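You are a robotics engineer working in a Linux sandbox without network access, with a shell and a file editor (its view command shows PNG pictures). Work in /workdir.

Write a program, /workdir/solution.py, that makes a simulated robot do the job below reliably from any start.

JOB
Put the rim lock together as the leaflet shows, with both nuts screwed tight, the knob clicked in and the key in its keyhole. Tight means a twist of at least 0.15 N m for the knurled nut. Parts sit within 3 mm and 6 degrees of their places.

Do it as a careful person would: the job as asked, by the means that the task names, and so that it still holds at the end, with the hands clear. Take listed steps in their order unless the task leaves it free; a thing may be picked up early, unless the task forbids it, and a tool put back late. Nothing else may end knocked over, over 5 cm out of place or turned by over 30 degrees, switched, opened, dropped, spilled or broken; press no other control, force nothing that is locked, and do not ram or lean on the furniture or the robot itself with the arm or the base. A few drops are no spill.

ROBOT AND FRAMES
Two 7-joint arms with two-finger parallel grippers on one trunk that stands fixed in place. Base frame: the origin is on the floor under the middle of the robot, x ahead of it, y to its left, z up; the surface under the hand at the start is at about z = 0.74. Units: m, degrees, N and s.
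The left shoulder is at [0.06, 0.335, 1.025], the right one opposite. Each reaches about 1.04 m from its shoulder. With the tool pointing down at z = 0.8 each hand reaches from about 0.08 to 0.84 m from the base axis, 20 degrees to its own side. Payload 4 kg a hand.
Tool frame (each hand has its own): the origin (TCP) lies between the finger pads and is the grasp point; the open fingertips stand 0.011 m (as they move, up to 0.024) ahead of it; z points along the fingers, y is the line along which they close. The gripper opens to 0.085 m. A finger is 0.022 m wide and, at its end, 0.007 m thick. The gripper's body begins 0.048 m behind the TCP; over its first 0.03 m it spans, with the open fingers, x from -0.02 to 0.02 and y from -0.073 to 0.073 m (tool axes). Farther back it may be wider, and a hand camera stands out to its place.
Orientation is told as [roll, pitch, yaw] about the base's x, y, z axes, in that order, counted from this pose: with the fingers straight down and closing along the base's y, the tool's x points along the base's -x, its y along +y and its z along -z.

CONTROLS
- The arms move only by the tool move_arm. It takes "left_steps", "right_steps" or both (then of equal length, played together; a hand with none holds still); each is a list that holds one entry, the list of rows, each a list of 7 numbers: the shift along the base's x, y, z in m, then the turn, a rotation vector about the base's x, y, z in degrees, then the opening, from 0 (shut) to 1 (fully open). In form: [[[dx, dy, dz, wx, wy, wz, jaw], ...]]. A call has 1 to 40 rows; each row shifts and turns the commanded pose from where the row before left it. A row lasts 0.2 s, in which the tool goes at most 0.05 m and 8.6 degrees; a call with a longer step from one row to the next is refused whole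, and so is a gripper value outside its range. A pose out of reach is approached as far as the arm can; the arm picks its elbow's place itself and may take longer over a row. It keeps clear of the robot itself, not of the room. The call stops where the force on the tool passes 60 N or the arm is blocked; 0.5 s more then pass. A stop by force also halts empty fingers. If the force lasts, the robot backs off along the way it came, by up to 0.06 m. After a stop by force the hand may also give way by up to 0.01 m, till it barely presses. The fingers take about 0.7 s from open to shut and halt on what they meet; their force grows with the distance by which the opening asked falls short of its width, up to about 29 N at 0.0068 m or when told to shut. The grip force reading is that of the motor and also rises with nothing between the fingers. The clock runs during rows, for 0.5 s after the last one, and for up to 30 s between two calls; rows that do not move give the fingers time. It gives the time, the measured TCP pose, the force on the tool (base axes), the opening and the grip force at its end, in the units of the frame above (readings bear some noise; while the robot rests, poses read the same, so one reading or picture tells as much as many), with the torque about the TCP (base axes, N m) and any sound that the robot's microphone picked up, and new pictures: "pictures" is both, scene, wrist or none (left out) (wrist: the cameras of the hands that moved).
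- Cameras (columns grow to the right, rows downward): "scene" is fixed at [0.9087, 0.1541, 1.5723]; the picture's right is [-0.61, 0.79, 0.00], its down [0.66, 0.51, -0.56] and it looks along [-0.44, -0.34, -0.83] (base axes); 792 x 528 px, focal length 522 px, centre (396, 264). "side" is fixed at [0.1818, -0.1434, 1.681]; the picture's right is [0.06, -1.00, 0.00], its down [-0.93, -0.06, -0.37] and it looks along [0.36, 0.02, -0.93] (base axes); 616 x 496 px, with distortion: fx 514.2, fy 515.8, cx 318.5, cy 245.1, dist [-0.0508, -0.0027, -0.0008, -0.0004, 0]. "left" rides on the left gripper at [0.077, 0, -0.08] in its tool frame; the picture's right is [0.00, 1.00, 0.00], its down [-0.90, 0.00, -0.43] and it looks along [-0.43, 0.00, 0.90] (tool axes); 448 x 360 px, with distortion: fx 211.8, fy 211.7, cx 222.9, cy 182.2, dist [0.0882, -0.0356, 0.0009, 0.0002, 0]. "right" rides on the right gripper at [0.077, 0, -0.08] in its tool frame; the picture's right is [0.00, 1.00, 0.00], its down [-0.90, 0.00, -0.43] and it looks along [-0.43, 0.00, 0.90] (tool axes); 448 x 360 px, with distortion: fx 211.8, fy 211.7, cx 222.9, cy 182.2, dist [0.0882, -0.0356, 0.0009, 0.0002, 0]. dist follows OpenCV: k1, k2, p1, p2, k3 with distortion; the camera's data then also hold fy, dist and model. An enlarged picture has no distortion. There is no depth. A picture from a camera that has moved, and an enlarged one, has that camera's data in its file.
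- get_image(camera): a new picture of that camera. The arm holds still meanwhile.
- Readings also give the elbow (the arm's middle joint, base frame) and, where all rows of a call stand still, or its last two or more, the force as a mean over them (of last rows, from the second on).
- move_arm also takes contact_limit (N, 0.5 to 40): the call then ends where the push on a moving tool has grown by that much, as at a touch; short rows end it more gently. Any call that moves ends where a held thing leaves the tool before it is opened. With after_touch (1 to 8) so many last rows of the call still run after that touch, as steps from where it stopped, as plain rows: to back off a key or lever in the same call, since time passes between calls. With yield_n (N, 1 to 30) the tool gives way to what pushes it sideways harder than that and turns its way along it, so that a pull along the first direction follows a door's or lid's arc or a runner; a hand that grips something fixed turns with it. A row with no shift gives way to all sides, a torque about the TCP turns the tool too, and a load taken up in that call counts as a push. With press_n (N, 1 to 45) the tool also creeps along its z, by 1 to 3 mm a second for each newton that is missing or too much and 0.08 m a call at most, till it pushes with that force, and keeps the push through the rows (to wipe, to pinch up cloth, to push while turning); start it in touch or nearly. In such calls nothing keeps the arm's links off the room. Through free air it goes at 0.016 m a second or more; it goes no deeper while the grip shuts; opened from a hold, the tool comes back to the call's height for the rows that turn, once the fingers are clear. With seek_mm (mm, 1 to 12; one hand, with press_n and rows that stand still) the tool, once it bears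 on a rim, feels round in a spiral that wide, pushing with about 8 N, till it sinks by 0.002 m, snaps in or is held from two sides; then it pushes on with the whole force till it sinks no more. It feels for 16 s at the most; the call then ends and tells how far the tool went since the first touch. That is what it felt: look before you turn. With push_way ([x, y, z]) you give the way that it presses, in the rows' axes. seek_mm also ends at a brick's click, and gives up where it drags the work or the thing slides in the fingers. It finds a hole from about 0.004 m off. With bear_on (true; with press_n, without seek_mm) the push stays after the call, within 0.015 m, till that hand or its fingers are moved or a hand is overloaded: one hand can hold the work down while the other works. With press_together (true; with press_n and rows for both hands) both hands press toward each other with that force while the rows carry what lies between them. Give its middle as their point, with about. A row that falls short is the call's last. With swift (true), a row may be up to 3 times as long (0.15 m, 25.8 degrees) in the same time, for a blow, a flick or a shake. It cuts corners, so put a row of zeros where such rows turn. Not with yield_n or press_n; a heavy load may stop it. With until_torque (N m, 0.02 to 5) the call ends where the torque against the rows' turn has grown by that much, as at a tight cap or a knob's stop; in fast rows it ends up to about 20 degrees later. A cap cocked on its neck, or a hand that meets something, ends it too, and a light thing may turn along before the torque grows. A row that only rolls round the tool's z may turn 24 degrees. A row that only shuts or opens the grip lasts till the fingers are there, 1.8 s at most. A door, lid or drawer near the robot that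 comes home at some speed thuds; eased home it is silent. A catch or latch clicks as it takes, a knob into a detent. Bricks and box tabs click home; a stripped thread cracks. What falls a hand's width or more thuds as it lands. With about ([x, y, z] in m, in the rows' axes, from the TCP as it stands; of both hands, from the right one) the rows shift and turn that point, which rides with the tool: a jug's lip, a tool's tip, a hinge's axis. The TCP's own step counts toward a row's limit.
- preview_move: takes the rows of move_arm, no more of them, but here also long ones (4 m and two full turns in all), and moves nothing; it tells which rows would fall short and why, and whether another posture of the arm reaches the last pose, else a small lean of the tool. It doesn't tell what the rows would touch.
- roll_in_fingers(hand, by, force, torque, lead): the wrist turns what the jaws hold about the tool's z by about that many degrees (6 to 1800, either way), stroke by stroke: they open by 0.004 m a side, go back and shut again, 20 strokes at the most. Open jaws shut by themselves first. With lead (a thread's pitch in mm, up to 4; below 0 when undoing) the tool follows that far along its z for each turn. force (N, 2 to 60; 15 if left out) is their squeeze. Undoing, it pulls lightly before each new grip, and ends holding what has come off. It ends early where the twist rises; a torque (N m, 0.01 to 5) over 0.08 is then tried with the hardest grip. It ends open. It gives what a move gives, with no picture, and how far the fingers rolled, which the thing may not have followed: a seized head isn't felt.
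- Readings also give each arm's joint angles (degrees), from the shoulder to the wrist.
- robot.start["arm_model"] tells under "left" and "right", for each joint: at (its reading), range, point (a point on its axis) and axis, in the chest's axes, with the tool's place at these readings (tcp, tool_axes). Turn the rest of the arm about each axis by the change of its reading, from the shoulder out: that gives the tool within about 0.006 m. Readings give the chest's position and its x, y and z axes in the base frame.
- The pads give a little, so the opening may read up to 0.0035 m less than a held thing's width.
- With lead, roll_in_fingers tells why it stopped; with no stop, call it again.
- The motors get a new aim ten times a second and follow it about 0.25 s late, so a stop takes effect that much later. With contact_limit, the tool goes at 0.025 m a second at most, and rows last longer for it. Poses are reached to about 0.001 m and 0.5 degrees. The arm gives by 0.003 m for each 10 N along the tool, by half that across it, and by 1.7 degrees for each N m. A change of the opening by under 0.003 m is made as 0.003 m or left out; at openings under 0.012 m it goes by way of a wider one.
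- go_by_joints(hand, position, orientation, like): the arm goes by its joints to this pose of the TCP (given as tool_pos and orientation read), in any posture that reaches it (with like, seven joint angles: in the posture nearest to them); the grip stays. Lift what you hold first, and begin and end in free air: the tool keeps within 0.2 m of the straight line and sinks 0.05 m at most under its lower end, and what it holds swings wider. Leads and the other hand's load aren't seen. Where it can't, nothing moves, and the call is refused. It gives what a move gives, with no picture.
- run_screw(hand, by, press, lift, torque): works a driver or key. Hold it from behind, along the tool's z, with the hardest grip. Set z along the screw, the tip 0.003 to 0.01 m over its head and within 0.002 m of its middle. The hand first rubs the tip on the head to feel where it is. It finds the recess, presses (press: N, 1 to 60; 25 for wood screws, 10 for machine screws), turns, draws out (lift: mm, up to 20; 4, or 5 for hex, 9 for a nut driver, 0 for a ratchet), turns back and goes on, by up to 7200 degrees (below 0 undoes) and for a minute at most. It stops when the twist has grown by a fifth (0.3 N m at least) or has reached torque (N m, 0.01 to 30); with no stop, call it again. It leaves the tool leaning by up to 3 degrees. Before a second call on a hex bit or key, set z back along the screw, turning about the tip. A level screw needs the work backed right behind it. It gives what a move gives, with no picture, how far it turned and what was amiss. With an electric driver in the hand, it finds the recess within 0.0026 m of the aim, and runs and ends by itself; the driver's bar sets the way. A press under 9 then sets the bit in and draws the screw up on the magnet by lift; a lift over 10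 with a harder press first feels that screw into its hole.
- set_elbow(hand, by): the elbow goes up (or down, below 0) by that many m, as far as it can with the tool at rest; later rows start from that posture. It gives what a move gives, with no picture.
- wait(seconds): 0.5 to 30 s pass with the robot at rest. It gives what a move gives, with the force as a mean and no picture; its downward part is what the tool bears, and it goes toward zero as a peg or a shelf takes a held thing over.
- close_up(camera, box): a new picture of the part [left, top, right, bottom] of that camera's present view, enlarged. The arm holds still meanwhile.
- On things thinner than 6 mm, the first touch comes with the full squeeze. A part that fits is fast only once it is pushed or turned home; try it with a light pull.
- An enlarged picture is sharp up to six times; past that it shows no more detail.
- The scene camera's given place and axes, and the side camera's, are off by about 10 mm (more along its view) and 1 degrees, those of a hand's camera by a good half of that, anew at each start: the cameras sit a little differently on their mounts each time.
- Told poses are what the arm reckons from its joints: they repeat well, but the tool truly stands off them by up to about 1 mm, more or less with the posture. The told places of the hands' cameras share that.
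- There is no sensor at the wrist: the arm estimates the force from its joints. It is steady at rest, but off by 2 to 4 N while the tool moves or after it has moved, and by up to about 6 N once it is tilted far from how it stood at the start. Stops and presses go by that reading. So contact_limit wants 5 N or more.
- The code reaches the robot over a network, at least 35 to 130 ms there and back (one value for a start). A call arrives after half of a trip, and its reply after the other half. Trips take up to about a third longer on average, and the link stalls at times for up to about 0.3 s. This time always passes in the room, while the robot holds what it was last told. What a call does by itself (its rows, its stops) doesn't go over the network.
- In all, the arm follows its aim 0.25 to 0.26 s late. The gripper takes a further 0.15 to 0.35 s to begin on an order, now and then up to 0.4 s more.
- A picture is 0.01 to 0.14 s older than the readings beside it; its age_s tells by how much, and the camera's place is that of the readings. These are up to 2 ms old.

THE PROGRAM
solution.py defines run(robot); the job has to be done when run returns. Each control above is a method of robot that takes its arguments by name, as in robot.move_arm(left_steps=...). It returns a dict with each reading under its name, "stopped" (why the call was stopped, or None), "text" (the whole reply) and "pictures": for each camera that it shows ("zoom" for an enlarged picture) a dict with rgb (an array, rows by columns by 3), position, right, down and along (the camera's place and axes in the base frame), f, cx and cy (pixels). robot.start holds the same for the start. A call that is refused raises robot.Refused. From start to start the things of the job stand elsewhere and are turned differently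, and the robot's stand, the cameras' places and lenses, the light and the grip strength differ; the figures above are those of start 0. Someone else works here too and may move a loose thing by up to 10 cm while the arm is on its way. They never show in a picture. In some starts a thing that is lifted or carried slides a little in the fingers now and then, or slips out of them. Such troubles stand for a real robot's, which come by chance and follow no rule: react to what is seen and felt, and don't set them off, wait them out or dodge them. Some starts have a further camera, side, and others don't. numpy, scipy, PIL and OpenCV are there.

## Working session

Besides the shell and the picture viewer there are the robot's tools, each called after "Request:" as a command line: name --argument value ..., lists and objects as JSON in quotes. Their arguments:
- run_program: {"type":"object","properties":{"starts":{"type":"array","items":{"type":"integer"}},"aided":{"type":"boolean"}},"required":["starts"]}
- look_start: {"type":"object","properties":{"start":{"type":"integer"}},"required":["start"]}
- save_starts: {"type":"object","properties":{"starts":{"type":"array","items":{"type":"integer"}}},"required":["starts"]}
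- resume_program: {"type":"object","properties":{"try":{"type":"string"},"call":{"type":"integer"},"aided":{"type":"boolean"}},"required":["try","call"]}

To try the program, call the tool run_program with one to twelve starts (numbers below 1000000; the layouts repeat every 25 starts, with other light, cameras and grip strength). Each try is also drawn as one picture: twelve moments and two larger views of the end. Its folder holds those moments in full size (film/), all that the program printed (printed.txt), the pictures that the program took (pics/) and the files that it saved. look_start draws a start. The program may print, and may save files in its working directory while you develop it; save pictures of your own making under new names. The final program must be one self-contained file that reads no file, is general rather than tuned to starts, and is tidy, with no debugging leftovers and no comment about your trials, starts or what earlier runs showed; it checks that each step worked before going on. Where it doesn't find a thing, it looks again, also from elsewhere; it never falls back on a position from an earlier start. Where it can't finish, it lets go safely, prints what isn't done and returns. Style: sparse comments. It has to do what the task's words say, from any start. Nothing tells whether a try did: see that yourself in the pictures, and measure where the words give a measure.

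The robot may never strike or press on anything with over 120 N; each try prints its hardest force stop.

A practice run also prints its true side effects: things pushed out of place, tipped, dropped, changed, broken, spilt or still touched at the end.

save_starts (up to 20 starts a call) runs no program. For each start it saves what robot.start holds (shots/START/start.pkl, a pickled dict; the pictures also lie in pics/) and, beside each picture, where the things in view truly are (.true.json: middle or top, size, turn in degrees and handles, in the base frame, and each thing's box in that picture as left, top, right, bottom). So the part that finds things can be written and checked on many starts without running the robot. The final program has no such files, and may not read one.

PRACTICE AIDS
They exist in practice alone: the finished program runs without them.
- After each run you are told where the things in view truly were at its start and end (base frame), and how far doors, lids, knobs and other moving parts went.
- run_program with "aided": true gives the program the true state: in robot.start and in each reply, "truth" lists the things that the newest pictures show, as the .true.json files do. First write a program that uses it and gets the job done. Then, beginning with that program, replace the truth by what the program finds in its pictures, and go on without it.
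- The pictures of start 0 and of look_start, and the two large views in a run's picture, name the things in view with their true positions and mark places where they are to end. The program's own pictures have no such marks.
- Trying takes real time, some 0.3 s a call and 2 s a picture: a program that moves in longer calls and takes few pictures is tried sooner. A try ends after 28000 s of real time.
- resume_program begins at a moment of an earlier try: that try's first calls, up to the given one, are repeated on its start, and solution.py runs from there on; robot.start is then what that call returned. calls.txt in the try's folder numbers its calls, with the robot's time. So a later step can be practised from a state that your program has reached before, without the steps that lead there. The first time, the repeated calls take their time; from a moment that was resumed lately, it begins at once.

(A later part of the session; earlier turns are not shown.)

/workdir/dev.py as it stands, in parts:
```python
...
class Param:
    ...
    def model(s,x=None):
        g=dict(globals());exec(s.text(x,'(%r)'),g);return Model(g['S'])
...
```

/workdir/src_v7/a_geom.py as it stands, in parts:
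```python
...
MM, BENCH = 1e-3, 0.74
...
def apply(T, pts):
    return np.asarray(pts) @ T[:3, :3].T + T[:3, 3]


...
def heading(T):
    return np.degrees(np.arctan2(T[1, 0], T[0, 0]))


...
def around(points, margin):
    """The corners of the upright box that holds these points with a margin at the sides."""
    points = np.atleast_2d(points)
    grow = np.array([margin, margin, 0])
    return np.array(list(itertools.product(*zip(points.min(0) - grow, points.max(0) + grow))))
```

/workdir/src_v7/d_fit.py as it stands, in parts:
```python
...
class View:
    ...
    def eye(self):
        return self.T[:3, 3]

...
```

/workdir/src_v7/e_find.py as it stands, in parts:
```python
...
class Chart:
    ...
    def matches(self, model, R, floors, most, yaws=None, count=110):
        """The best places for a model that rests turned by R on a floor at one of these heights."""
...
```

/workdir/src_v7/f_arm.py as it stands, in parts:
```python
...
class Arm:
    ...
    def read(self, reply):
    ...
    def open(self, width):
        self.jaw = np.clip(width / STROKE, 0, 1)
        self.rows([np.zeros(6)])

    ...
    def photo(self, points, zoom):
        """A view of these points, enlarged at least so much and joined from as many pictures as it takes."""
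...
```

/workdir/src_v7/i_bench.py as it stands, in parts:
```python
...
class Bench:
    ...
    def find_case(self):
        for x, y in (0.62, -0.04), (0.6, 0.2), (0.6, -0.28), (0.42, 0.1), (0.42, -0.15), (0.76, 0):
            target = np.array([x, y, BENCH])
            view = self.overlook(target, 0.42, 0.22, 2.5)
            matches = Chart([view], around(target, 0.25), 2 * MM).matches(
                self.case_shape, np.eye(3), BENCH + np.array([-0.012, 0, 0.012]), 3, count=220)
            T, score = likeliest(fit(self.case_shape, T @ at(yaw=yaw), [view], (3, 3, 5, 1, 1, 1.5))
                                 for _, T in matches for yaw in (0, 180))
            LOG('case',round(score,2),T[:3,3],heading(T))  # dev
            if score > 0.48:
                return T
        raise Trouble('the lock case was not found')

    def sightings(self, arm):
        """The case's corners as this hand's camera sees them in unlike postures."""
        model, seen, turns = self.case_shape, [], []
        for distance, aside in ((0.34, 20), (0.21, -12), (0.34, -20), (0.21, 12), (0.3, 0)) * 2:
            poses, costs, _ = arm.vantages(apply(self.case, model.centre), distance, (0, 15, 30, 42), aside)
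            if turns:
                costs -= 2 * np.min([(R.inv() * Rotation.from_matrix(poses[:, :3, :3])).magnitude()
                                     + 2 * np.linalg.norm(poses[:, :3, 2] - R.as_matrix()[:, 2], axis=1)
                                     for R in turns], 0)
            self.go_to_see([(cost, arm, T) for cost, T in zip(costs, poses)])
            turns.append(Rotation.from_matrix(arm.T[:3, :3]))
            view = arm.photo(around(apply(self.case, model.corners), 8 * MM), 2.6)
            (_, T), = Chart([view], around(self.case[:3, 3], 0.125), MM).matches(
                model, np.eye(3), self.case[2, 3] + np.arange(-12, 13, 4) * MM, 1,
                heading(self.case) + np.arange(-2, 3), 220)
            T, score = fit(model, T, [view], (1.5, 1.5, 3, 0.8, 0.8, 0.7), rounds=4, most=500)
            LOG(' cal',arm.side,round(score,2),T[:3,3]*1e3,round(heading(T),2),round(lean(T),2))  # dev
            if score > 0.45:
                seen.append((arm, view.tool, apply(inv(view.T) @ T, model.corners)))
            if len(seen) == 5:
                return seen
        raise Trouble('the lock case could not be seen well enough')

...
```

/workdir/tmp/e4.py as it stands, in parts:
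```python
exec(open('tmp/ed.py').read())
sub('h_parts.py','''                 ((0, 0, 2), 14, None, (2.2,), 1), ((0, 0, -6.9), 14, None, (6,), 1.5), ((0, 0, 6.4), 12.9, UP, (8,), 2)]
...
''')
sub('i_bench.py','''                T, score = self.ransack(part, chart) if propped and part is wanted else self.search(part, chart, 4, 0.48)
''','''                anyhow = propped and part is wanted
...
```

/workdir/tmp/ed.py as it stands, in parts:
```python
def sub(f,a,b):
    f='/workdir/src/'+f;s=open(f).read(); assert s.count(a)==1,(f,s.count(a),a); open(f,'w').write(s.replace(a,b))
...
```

```bash
cd /workdir && cat > tmp/e1.py <<'E'
exec(open('tmp/ed.py').read())
sub('i_bench.py',"self.case_shape, np.eye(3), BENCH + np.array([-0.012, 0, 0.012]), 3, count=220)","self.case_shape, np.eye(3), BENCH + np.arange(-24, 25, 12) * MM, 3, count=220)")
sub('i_bench.py',"""around(self.case[:3, 3], 0.125), MM).matches(
                model, np.eye(3), self.case[2, 3] + np.arange(-12, 13, 4) * MM, 1,
                heading(self.case) + np.arange(-2, 3), 220)""","""around(self.case[:3, 3], 0.135), MM).matches(
                model, np.eye(3), BENCH + np.arange(-36, 37, 4) * MM, 1, heading(self.case) + np.arange(-3, 4), 220)""")
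sub('i_bench.py',"arm.photo(around(apply(self.case, model.corners), 8 * MM), 2.6)","arm.photo(around(apply(self.case, model.corners), 8 * MM), 2.6)")
E
./py tmp/e1.py; ./build devhook.py; cat src/k_job.py
```

```text
2269 solution.py
# Moving parts.

# How far a held part may be off: if held firmly, if it has slid a little, and if it has slid far.
SLIDES = (0.6, 0.3, 0.4, 0.6, 1.5, 0.8), (0.7, 0.5, 2.5, 3, 6, 4), (1.5, 1, 6, 8, 16, 8)


def least_slid(fits):
    return likeliest((T, score - 0.04 * k) for k, (T, score) in enumerate(fits))


class Hands(Bench):
    def goals(self, part):
        return np.array([self.case @ pose(UP * part.drop) @ part.goal @ twin for twin in part.twins])

    def plan_home(self, part, T):
        return plan_move(self.arms, self.terrain, part, T, self.goals(part), True)

    def free_spots(self, part):
        """Places on the bare bench with room all round, the handiest first."""
        grid = np.array([self.spot(u, v) for u in range(-220, 241, 20) for v in range(-210, 121, 20)])
        radii = np.arange(0.01, part.shape.radius + 0.045, 0.01)
        rings = np.array([ring(circle(0, 0, r, 32), 0) for r in radii])
        clear = (self.terrain.height(grid[:, None, None] + rings) < BENCH + MM).all(2).cumprod(1).sum(1)
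        edge = np.maximum(-apply(inv(self.case), grid)[:, 1] - 0.1, 0)
        cost = (len(radii) - clear + 12 * np.abs(grid[:, 0] - 0.48) + 3 * np.linalg.norm(grid - part.centre, axis=1)
                + 20 * edge)
        spots = []
        for k in np.argsort(cost):
            if 0.01 * clear[k] >= part.shape.radius - 0.015 and all(np.linalg.norm(grid[k] - s) > 0.09 for s in spots):
                spots.append(grid[k] * [1, 1, 0] + UP * BENCH)
        return spots[:3]

    def stops(self, part, spot, rest):
        return np.array([pose(spot, turn(UP, a)) @ part.lying(rest) for a in range(0, 360, 30)])

    def plan_aside(self, part):
        """The moves that take the part to a place from which it goes easily to its goal; the key goes all the way."""
        for spot in self.free_spots(part):
            if part is self.key:
                plans = plan_hand_over(self.arms, self.terrain, part, self.goals(part), spot)
            else:
                stops = self.stops(part, spot, part.rests[0])
                stops = stops[[cost_of(self.plan_home(part, T)) < 7 for T in stops]]
                plans = (plan_move(self.arms, self.terrain, part, part.T, stops, False),)
                if len(stops) and cost_of(*plans) > 8:
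                    plans = min(plans, plan_hand_over(self.arms, self.terrain, part, stops, spot),
                                key=lambda p: cost_of(*p))
            if plans[0]:
                return plans
        return (None,)

    def plan_clear(self, part):
        """A move to a free place by any hold; if it can be, so that the part is easily righted from there."""
        move = functools.partial(plan_move, self.arms, self.terrain, part)
        lows = [rest for rest in part.rests if np.ptp(part.shape.corners @ rest) < 0.07]
        for spot in self.free_spots(part):
            righted = self.stops(part, spot, part.rests[0])
            for rest in sorted(lows, key=lambda rest: -rest @ part.T[2, :3])[:2]:
                stops = self.stops(part, spot, rest)
                stops = stops[[apart(part.shape, T, part.T) > 1.5 * part.shape.radius for T in stops]]
                plan = move(part.T, pose(UP * 7 * MM) @ stops, False, True)
                if plan:
                    stops = stops[[cost_of(move(T, righted, False)) < 10 for T in stops]]
                    return move(part.T, pose(UP * 7 * MM) @ stops, False, True) or plan
        return None

    def drag(self, part, plan):
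        """Draws the part away from what hems it in."""
        arm = plan.arm
        LOG('DRAG',part.name,arm.side,round(180-lean(plan.start)),plan.frees,plan.stroke@self.case[:3,:3]*1e3,apply(inv(self.case),part.centre)*1e3)  # dev
        part.drags.append((part.centre, plan.stroke))
        self.map()
        self.travel(arm, pose(UP * HOVER) @ plan.start)
        arm.open(0)
        arm.shift(UP * (0.012 - HOVER))
        if arm.feel(-UP * 0.02, 2):
            arm.press(5, by=plan.stroke + unit(plan.stroke) * 2 * MM)
            part.T = pose(plan.stroke) @ part.T
        arm.shift(UP * HOVER, 8)
        part.balks, part.tried = 0, []

    def grasp(self, part, plan):
        self.map()
        self.travel(plan.arm, part.T @ plan.approach @ pose(-UP * HOVER))
        self.shut_on(part, plan, self.near(part, part.T), (1.3, 1.3, 0.3, 0.5, 0.5, 1.5))

    def shut_on(self, part, plan, others, spread):
        """Has a last look at the part, and shuts the fingers on it."""
        arm = plan.arm
        arm.open(plan.opening)
        view = arm.photo(around(part.points, 6 * MM), 3)
        T, score = fit(part.shape, part.T, [view], spread, others)
        off = np.linalg.norm(apply(T, part.shape.centre) - part.centre)
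        LOG(' hover',round(score,2),(apply(T,part.shape.centre)-part.centre)*1e3,round(angle(inv(part.T)@T),1))  # dev
        part.T = T
        DUMP('hover '+part.name,view,self)  # dev
        part.tried.append(plan.grip)
        if score < 0.36 or off > 2.7 * spread[0] * MM:
            raise Trouble(f'the {part.name} is not where it was')
        part.balks += 1
        tool = T @ plan.approach
        along = tool[:3, 2]
        arm.move(pose(-along * 0.03) @ tool)
        if arm.feel(along * 0.0303):
            short = along @ (tool - arm.T)[:3, 3]
            LOG('   short',short*1e3)  # dev
            if short > 2 * MM:
                arm.shift(-along * (HOVER - short))
                raise Trouble(f'the fingers met something on the way to the {part.name}')
            arm.shift(-along * 0.8 * MM)
        arm.open(0)
        arm.held = inv(arm.T) @ tool @ inv(plan.grip)
        arm.held[1, 3] = inv(plan.grip)[1, 3]
        part.T = arm.T @ arm.held
        LOG(' closed',round(arm.width,1),plan.width,untwist(inv(tool)@arm.T)*np.repeat([1e3,57.3],3))  # dev
        self.map(part)
        if not 0.5 * plan.width - 1.8 < arm.width < max(plan.width + 3, plan.opening - 7):
            self.let_go(arm, plan.opening)
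            raise Trouble(f'the {part.name} was not gripped')

    def lift(self, part, plan):
        for height, step in (0.012, 4), (0.02, 5):
            stopped = plan.arm.shift(UP * height, step, contact_limit=14)
            self.check_hold(part, plan)
            if stopped:
                plan.arm.feel(UP * (part.T @ plan.grip - plan.arm.T)[2, 3])
                self.let_go(plan.arm, plan.opening)
                raise Trouble(f'the {part.name} does not come free')
        part.balks, part.drags = 0, []

    def let_go(self, arm, opening):
        arm.held = None
        arm.open(opening)
        arm.shift(-arm.aim[:3, 2] * 0.015, 5)
        arm.move(arm.raised(arm.aim, HOVER - 0.015))

    def release(self, part, plan):
        """Opens no wider than there is room for."""
        part.T = plan.arm.T @ plan.arm.held
        roomy = (w for w in plan.width + np.array([9, 5]) if self.terrain.crowding(plan.arm.T, w) < 2)
        self.let_go(plan.arm, next(roomy, plan.width + 3))

    def check_hold(self, part, plan):
        if plan.arm.width < 0.5 * plan.width - 1.8:
            T, plan.arm.held = plan.arm.T @ plan.arm.held, None
            part.T = pose(-UP * max(self.terrain.fall(apply(T, part.shape.points[:800])), 0)) @ T
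            raise Trouble(f'the {part.name} slipped out of the fingers')

    def fit_case(self, view, case, *extra):
        """Where the case is by this one view; the arm's reckoning is not quite the same in any two postures."""
        model = self.closed_shape if self.cover.placed else self.case_shape
        others = [(p.shape, case @ inv(self.case) @ p.T) for p in self.parts if p.placed and p is not self.cover]
        seen, score = fit(model, case, [view], (1, 1, 0.5, 0.12, 0.12, 0.3), [*others, *extra], most=500)
        LOG(' case',round(score,2),untwist(inv(case)@seen)*np.repeat([1e3,57.3],3))  # dev
        return seen if score > 0.35 else case

    def side_view(self, part, arm, case, view):
        """The other hand's view of the held part, brought into line with the case's pose; None if there is no room."""
        other, T = self.arms[arm is self.arms[0]], arm.T @ arm.held
        hand = [(hand_shape(round(arm.width)), arm.T)]
        options = self.outlooks(other, part.shape, T, hand + self.near(part, T), 0.25, (50, 64), [view],
                                arm.T[:3, 1])
        for _, _, P in sorted(options, key=lambda o: o[0]):
            if (P[1, 2] * other.sign > 0.2 and self.terrain.airy(P, np.concatenate(hand_points(40)), 20 * MM)
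                    and daylight(arm.T, arm.width, P, other.width) > 35):
                self.swing(other, P)
                corners = [*apply(T, part.shape.corners), *apply(case, self.case_shape.corners)]
                side = other.photo(around(corners, 0), 3.5)
                self.park(other)
                side.own=side.tool  # dev
                side.tool, side.hiding = arm.T, side.hiding + hand
                side.T = case @ inv(self.fit_case(side, case, (part.shape, T))) @ side.T
                return side
        return None

    def spindle_turn(self, T, views):
        """How far the upright knob is turned from T; only its spindle shows that."""
        spread = 0.3, 0.3, 0.3, 0.3, 0.3, 6
        seen, _ = fit(spindle_shape(), T, views, spread, [(self.knob.shape, T)], rounds=4, most=400)
        LOG('   spindle',round(heading(inv(T)@seen),1),round(heading(seen),1),_,(TRUTH('door knob',T[:3,3]) or {}).get('yaw'))  # dev
        return heading(inv(T) @ seen)

    def measure(self, part, plan, case=None, doubt=False):
        """Finds how the part sits in the hand and, if one is given, corrects the case's pose by the same picture."""
        arm, model = plan.arm, part.shape
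        wanted = around(apply(arm.T @ arm.held, model.points[:800]), 8 * MM)
        if case is not None:
            wanted = np.r_[wanted, np.clip(around(apply(plan.target, model.centre), 0.045),
                                           *around(apply(case, self.case_shape.corners), 0)[[0, -1]])]
        view = arm.photo(wanted, 2.6)
        self.check_hold(part, plan)
        down = unit(-arm.T[2, :3] * [1, 0, 1])
        pads = pose(UP * (tip(arm.width) - 4) * MM, np.c_[np.cross(Y, down), Y, down])
        fits = [fit(model, arm.held, [view], spread, pads=pads, rounds=4, most=400) for spread in SLIDES]
        found, score = least_slid(fits)
        doubt |= score < 0.42 or any(apart(model, T, arm.held) > 2.5 * MM and s > fits[0][1] - 0.02 for T, s in fits)
        for T,s in fits:LOG('   slid',round(s,2),(apply(T,model.centre)-apply(arm.held,model.centre))*1e3,untwist(T@inv(arm.held))[3:]*57.3,round(apart(model,T,arm.held)*1e3,1))  # dev
        if case is not None:
            case = self.fit_case(view, case, (model, arm.T @ found))
            DUMP('held '+part.name,view,local=case,held=(self.parts.index(part),found),prior=arm.held)  # dev
            side = (doubt or part is self.knob) and self.side_view(part, arm, case, view)
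            if side:
                others = self.near(part, arm.T @ found)
                fits = [fit(model, T, [view, side], spread, others, pads, rounds=4, most=400)
                        for T, spread in zip([arm.held, fits[1][0], fits[2][0]], SLIDES)]
                found, score = least_slid(fits)
                for T,s in fits:LOG('   slid2',round(s,2),(apply(T,model.centre)-apply(arm.held,model.centre))*1e3,untwist(T@inv(arm.held))[3:]*57.3,round(apart(model,T,arm.held)*1e3,1))  # dev
                side.tool=side.own;DUMP('side '+part.name,side,local=case,held=(self.parts.index(part),inv(side.tool)@arm.T@found),holder=(arm.T,arm.width),sideT=side.T)  # dev
            if part is self.knob:
                found = found @ at(yaw=self.spindle_turn(arm.T @ found, [view, side] if side else [view]))
        else:DUMP('held '+part.name,view,held=(self.parts.index(part),found),prior=arm.held)  # dev
        LOG(' held',round(score,2),'doubt'*bool(doubt),(apply(found,model.centre)-apply(arm.held,model.centre))*1e3,untwist(found@inv(arm.held))[3:]*57.3)  # dev
        if score > 0.33:
            arm.held = found
        elif case is not None:
            raise Trouble(f'the {part.name} is not seen in the hand')
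        return case

    def carry(self, part, plan, target):
        """Brings the part to just above target, clear of everything; returns that height."""
        load = apply(plan.arm.held, part.shape.points[:600])
        points = np.concatenate([*hand_points(round(plan.width)), load])
        tool = target @ inv(plan.arm.held)
        height = next((h for h in np.arange(0.015, 0.2, 0.002)
                       if self.terrain.airy(pose(UP * h) @ tool, points, 7 * MM)), 0.2)
        for _ in range(3):
            stopped = self.travel(plan.arm, pose(UP * height) @ tool, load)
            self.check_hold(part, plan)
            if not stopped:
                return height
        raise Trouble(f'the {part.name} could not be carried')

    def hand_over(self, part, first, second):
        giver, taker = first.arm, second.arm
        self.carry(part, first, first.target)
        self.measure(part, first)
        part.T = giver.T @ giver.held
        self.swing(taker, part.T @ second.grip @ pose(-UP * APART))
        taker.move(part.T @ second.grip @ pose(-UP * HOVER))
        try:
            self.shut_on(part, second, [(hand_shape(round(giver.width)), giver.T)], (2, 2, 2, 3, 3, 3))
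        except Trouble:
            taker.shift(taker.aim[:3, 2] * (HOVER - APART))
            raise
        giver.held, part.balks = None, 0
        giver.open(first.width + 8)
        giver.shift(-giver.aim[:3, 2] * 0.02, 4)
        giver.shift(giver.aim[:3, 2] * (0.02 - APART))

    def set_down(self, part, plan, target):
        arm = plan.arm
        height = self.carry(part, plan, target)
        self.measure(part, plan)
        tool = target @ inv(arm.held)
        if np.isinf(arm.strain(tool)):
            tool = pose(-UP * height) @ arm.aim
        for x, y in (0, 0), (0.9, 0), (-0.9, 0), (0, 0.9), (0, -0.9):
            arm.move(pose(UP * height) @ tool @ at(x, y), 5)
            arm.feel(-UP * (height + 9 * MM), 2)
            self.check_hold(part, plan)
            if arm.T[2, 3] < tool[2, 3] + 8 * MM:
                break
        self.release(part, plan)

    def line_up(self, part, plan, case, seat, above, doubt):
        """Has a look, and puts the held part so far above seat; returns the case's pose and the tool's at the seat."""
        arm = plan.arm
        case = self.measure(part, plan, case, doubt)
        tool = case @ seat @ inv(arm.held)
        over = pose(UP * above) @ tool
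        if np.isinf(arm.strain(over)) or angle(plan.grip @ arm.held) > (4 if part in self.nuts else 14):
            raise Trouble(f'the {part.name} has turned in the fingers')
        arm.move(over, 3)
        if part not in self.nuts:
            arm.trim(over, apply(arm.held, X * part.snug))
        return case, tool

    def insert(self, part, plan):
        """Lowers the part into its place and keeps hold of it."""
        arm, case, middle = plan.arm, self.case, pose(part.goal[:3, 3])
        seat = pose(X * part.lead_in) @ inv(case) @ plan.target
        height = self.carry(part, plan, case @ seat)
        tweaks = (0, 0, 0), (0, 0, 0), (0.6, 0.7, 8), (-0.6, -0.7, -8), (0.6, -0.7, 16), (-0.6, 0.7, -16)
        for attempt, (x, y, yaw) in enumerate(tweaks):
            tweaked = middle @ at(x, y, 0, yaw * (part is self.knob)) @ inv(middle) @ seat
            if 'OFFSET' in globals():tweaked=at(*OFFSET.get(part.name,()))@tweaked  # dev
            case, tool = self.line_up(part, plan, case, tweaked, height, attempt == 1 or part is self.key)
            if not arm.feel(UP * (part.entry - height), 2):
                case, tool = self.line_up(part, plan, case, tweaked, part.entry, False)
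                if self.lower(part, plan, tool) < part.proud:
                    if part.lead_in:
                        arm.shift(UP * 1.2 * MM - case[:3, 0] * part.lead_in, 1)
                    return
            arm.shift(UP * (tool[2, 3] + height - arm.aim[2, 3]), 3)
        raise Trouble(f'the {part.name} does not go in')

    def lower(self, part, plan, tool):
        """Goes down till the part bears on something, and feels for a peg's hole; returns how far it falls short."""
        arm, past = plan.arm, (not part.drop) * 2 * MM
        for may_seek in part.peg, False:
            touched = arm.feel(UP * (tool[2, 3] - past - arm.aim[2, 3]), 2)
            self.check_hold(part, plan)
            short = arm.T[2, 3] - tool[2, 3]
            LOG(' down',bool(touched),'short %.2f'%(short*1e3),'miss',(apply(arm.T,arm.held[:3,3])-apply(tool,arm.held[:3,3]))[:2]*1e3,'F',arm.force)  # dev
            if not (may_seek and touched and short > (1.2 * MM if part is self.follower else part.proud - 0.6 * MM)):
                break
            arm.press(8, seek_mm=2.5)
        return short


# The job.

class Job(Hands):
    def misfit(self, part):
        """How far the part is from its goal: across and in height (mm), and in turn (degrees)."""
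        T = inv(self.case) @ part.T
        shift = (apply(T, part.shape.centre) - apply(part.goal, part.shape.centre)) / MM
        if part is self.spring:
            shift[0] /= 2
        skew = angle(inv(part.goal) @ T)
        if part.rolls:
            cosine = T[:3, 2] @ part.goal[:3, 2]
            skew = np.degrees(np.arccos(min(1, abs(cosine) if part is self.spring else cosine)))
        LOG(' misfit',part.name,shift,round(skew,1))  # dev
        return np.hypot(*shift[:2]), shift[2], skew

    def seated(self, part, views):
        """Whether these views show the part in its place."""
        guess = min((self.case @ part.goal @ twin for twin in part.twins), key=lambda T: angle(inv(T) @ part.T))
        part.placed, others = False, self.near(part, guess)
        for view in views:
            view.T = self.case @ inv(self.fit_case(view, self.case, (part.shape, guess))) @ view.T
        guesses = [guess, part.T] + [guess @ A for A in part.strays]
        spread = 1.2, 1.2, 0.6 * len(views), 1.5, 1.5, 2
        part.T, score = likeliest(fit(part.shape, T, views, spread, others, play=0.15) for T in guesses)
        for v in views:DUMP('seated '+part.name,v,self)  # dev
        across, height, skew = self.misfit(part)
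        LOG(' seated',round(score,2))  # dev
        good = score > (0.36 if part is self.spring else 0.42) and across < 2 and abs(height) < 1.8 and skew < 5
        if good:
            part.T = guess
        return good

    def review(self, part):
        self.map()
        return self.seated(part, self.close_looks(part, 0.03))

    def confirm(self, part, arm):
        """Looks from where the hand is and, if that leaves a doubt, from two other sides."""
        if part is not self.key and self.seated(part, [arm.photo(around(part.points, 0.025), 2.6)]):
            return True
        return self.review(part)

    def tighten(self, part, plan):
        """Screws the nut down; true if its twist rose with the nut on the cover."""
        arm = plan.arm
        for _ in range(5):
            stopped = arm.screw()
            height = (arm.T @ arm.held - self.case @ part.goal)[2, 3]
            LOG('   height',height*1e3)  # dev
            if stopped or height < -4 * MM:
                break
        self.release(part, plan)
        return 'torque asked' in stopped

    def click(self, part):
        """Presses the knob home with shut fingers; true once it has been heard to snap in."""
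        self.map()
        top = apply(part.T, UP * part.shape.hi[2])
        poses = np.array([pose(top, turn(UP, yaw) @ turn(Y, tilt) @ DOWNWARD) @ pose(-UP * (tip(0) + 25) * MM)
                          for yaw in range(0, 360, 30) for tilt in (0, -8, 8)])
        costs = [arm.strain(poses) + 8 * awkwardness(poses) + arm.parked for arm in self.arms]
        arm = self.go_to_see([(cost, arm, T) for arm, row in zip(self.arms, costs) for cost, T in zip(row, poses)
                              if np.isfinite(cost)], gap=0)
        arm.open(0)
        if arm.feel(arm.aim[:3, 2] * 0.032, 2):
            for force in 28, 38:
                arm.press(force)
                if self.snapped():
                    break
        arm.move(arm.raised(arm.aim, HOVER), 5)
        return arm

    def stand_up(self, part):
        """Rights the key where it has keeled over in its keyhole."""
        self.map(part)
        plan = self.plan_home(part, part.T)
        if plan is None:
            raise Trouble(f'there is no way to grip the {part.name}')
        LOG('STAND UP',plan.arm.side,round(plan.cost,1),'tilts',round(180-lean(part.T@plan.approach)),round(180-lean(plan.target@plan.grip)))  # dev
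        self.grasp(part, plan)
        raised = part.T @ at(z=3)
        step = untwist(inv(raised) @ self.case @ at(z=5) @ part.goal)
        try:
            for share in np.linspace(0, 1, 6):
                plan.arm.move(raised @ twist(step * share) @ inv(plan.arm.held), 4, contact_limit=20)
            _, tool = self.line_up(part, plan, self.case, part.goal, 5 * MM, True)
            self.lower(part, plan, tool)
        finally:
            if plan.arm.held is not None:
                self.release(part, plan)
        return plan.arm

    def snapped(self):
        return any(sound in arm.heard for arm in self.arms for sound in ('snap', 'click'))

    def in_case(self, part):
        u, v, _ = apply(inv(self.case), part.centre) / MM
        return abs(u) < 73 and abs(v) < 50

    def in_the_way(self, other, part):
        """Whether a loose part lies in the case, or under any of this one's place."""
        places = [self.case @ pose(X * x) @ part.goal for x in (0, part.lead_in)]
        room = np.concatenate([apply(T, part.shape.points) for T in places])
        return self.in_case(other) or Terrain([(other.shape, other.T)], 0).gap(room, 5) < 2 * MM

    def transfer(self, part, plans, final=False):
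        """Takes the part to the last plan's target; if that fails with the part in hand, it is put down safely."""
        for q in plans:LOG('PLAN' if final else 'PASS' if plans[1:] else 'ASIDE',part.name,q.arm.side,round(q.cost,1),'open',q.width,round(q.opening,1),'tilts',round(180-lean(part.T@q.approach)),round(180-lean(q.target@q.grip)),'skew',round(angle(inv(q.grip)@q.approach)),'tip',apply(q.grip,UP*tip(q.width)*MM)*1e3,'to',apply(inv(self.case)@q.target,part.shape.centre)*1e3,q.target[2,:3])  # dev
        plan = plans[0]
        self.grasp(part, plan)
        refuge = part.T
        try:
            self.lift(part, plan)
            if len(plans) > 1:
                self.hand_over(part, *plans)
                plan = plans[1]
                refuge = part.holder if part is self.key else plan.target
            if final:
                self.insert(part, plan)
            else:
                self.set_down(part, plan, plan.target)
        except Trouble:
            if plan.arm.held is not None:
                self.set_down(part, plan, refuge)
            raise

    def hindrance(self, part):
        """A neighbour of the part that can be lifted away, if possible one whose going frees it; or None."""
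        def gap(other):
            return np.linalg.norm(other.points[:150, None] - part.points[:150], axis=2).min()

        unpick = self.in_case(part) and not self.cover.placed
        others = self.loose(part) + [p for p in self.parts if p.placed and unpick]
        movable = []
        for other in sorted((p for p in others if gap(p) < 0.035), key=lambda p: gap(p) + 0.035 * p.placed):
            self.map(other)
            if self.terrain.fall(other.points) > -3.5 * MM and can_grip(self.arms, self.terrain, other):
                self.map(part, other)
                if can_grip(self.arms, self.terrain, part):
                    return other
                movable.append(other)
        return movable[0] if movable else None

    def clear_away(self, part, may_make_room=True):
        """Takes the part to a free place; if it is hemmed in, slides it, or takes away a neighbour."""
        self.map(part)
        plan = part.balks < 2 and can_grip(self.arms, self.terrain, part) and self.plan_clear(part)
        if plan:
            return self.transfer(part, [plan])
        drag = plan_drag(self.arms, self.terrain, part)
        if may_make_room and not (drag and drag.frees and len(part.drags) < 3):
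            other = self.hindrance(part)
            if other:
                LOG('TAKE OUT',other.name)  # dev
                other.placed, part.balks, part.drags = False, 0, part.drags[-1:]
                self.locate(other)
                return self.clear_away(other, may_make_room=False)
        if not drag:
            raise Trouble(f'there is no way to grip the {part.name}')
        return self.drag(part, drag)

    def plan_or_prepare(self, part):
        """The plans that take the part to its goal; or None, after a move that should make that possible."""
        for other in self.loose(part)[::-1]:
            if self.in_the_way(other, part):
                self.locate(other)
                return self.clear_away(other)
        self.map(part)
        if part.balks < 2:
            plan = self.plan_home(part, part.T)
            aside = self.plan_aside(part) if cost_of(plan) > 7 else (None,)
            if cost_of(*aside) + 2 < cost_of(plan):
                return aside if part is self.key else self.transfer(part, aside)
            if plan:
                return (plan,)
        return self.clear_away(part)

    def install(self, part):
        """One try at one step of the leaflet; true if the step is done."""
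        self.locate(part)
        across, height, skew = self.misfit(part)
        started = across < 3 and skew < 7 and height < (9 if part in self.nuts else 4.5)
        if started and part not in self.nuts and part is not self.knob and self.review(part):
            return True
        if part is self.knob and started:
            arm = self.click(part)
            return self.confirm(part, arm) and (self.snapped() or part.attempts > 3)
        if self.in_keyhole(part, part.T):
            return self.confirm(part, self.stand_up(part))
        plans = self.plan_or_prepare(part)
        if plans is None:
            return False
        plan = plans[-1]
        if part is self.knob:
            for arm in self.arms:
                arm.heard = ''
        if started and part in self.nuts:
            self.grasp(part, plan)
        else:
            self.transfer(part, plans, final=True)
        if part in self.nuts:
            tight = self.tighten(part, plan)
            return self.confirm(part, plan.arm) and tight
        self.release(part, plan)
        if part is self.knob:
            arm = self.click(part)
            return self.confirm(part, arm) and self.snapped()
        return self.confirm(part, plan.arm)

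    def assemble(self):
        while part := next((p for p in self.parts if not p.placed), None):
            SAVE(self,part.name)  # dev
            part.attempts += 1
            if part.attempts > 20:
                raise Trouble(f'the {part.name} could not be put in its place')
            try:
                part.placed = self.install(part)
                if part.placed:
                    for earlier in self.looked_over_after(part):
                        earlier.placed = self.review(earlier)
            except (Trouble, ValueError) as trouble:
                print(f'Trying again: {trouble}.')
                self.empty_hands()

    def looked_over_after(self, part):
        """The parts that lie loose in the case and may have been shifted by then."""
        return {'latch bolt': [self.spring], 'blued lever': self.parts[:3]}.get(part.name, [])

    def empty_hands(self):
        for arm in self.arms:
            if arm.held is not None:
                arm.feel(-UP * 0.15, 2)
                self.let_go(arm, arm.width + 10)

    def stand_clear(self):
        self.empty_hands()
        if self.fixtures:
            self.map()
        for arm in self.arms:
            self.park(arm)


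def run(robot):
    robot=_Count(robot,globals().get('CALL',0))  # dev
    if 'RESUME' in globals():robot.start=_pk.load(open(RESUME,'rb'))['start']  # dev
    job = Job(robot)
    try:
        if 'RESUME' in globals():job=RESTORE(robot,RESUME);job.get_bearings=lambda:0  # dev
        job.get_bearings()
        job.assemble()
    except (Trouble, ValueError, robot.Refused) as trouble:
        print(f'Giving up: {trouble}.')
    job.stand_clear()
    undone = [part.name for part in job.parts if not part.placed]
    print('Not in place: ' + ', '.join(undone) + '.' if undone else 'The lock is assembled.')
```

Request:
run_program --starts '[15]' --aided true

```text
start 15: the program ran to its end; ended at 1473 s after 811 calls; force stops 0; side effects: none; picture: runs/034_start15/film.png
truly, at the start (base frame, m): latch bolt middle [0.459, -0.171, 0.747], turned -100.0 degrees; latch spring middle [0.377, 0.154, 0.745], turned -30.0 degrees; follower middle [0.566, 0.017, 0.748], turned -10.0 degrees; dead bolt middle [0.335, -0.183, 0.747], turned -102.0 degrees; brass lever middle [0.519, 0.101, 0.759], turned -90.0 degrees; blued lever middle [0.557, 0.101, 0.759], turned -90.0 degrees; lock cover middle [0.406, 0.013, 0.747], turned 121.0 degrees; door key middle [0.583, -0.283, 0.784], turned -90.0 degrees; knurled nut middle [0.622, 0.017, 0.746], turned 118.0 degrees; knurled nut middle [0.409, -0.264, 0.746], turned -1.0 degrees; door knob middle [0.691, -0.084, 0.776], turned -172.0 degrees; oak peg middle [0.42, 0.233, 0.767], turned -90.0 degrees; door board middle [0.512, 0.27, 0.781], turned -90.0 degrees; oak peg middle [0.42, 0.271, 0.767], turned -90.0 degrees; door board middle [0.552, 0.27, 0.781], turned -90.0 degrees; oak peg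 middle [0.42, 0.309, 0.767], turned -90.0 degrees
truly, at the end (base frame, m): latch bolt middle [0.583, -0.114, 0.762], turned -90.0 degrees; latch spring middle [0.583, -0.034, 0.76], turned -90.0 degrees; follower middle [0.564, -0.066, 0.762], turned -90.0 degrees; dead bolt middle [0.533, -0.123, 0.762], turned -90.0 degrees; brass lever middle [0.534, -0.103, 0.762], turned -90.0 degrees; blued lever middle [0.533, -0.103, 0.766], turned -90.0 degrees; lock cover middle [0.558, -0.091, 0.783], turned -90.0 degrees; door key middle [0.557, -0.106, 0.788], turned -90.0 degrees; knurled nut middle [0.559, -0.148, 0.784], turned -6.0 degrees; knurled nut middle [0.523, -0.032, 0.784], turned 1.0 degrees; door knob middle [0.559, -0.066, 0.796], turned -90.0 degrees; door stile middle [0.377, 0.59, 0.76], turned -90.0 degrees; door stile middle [0.437, 0.59, 0.76], turned -90.0 degrees; oak peg middle [0.42, 0.309, 0.767], turned -90.0 degrees; oak peg middle [0.42, 0.271, 0.767], turned -90.0 degrees; door board middle [0.512, 0.27, 0.781], turned -90.0 degrees
The lock is assembled.
```

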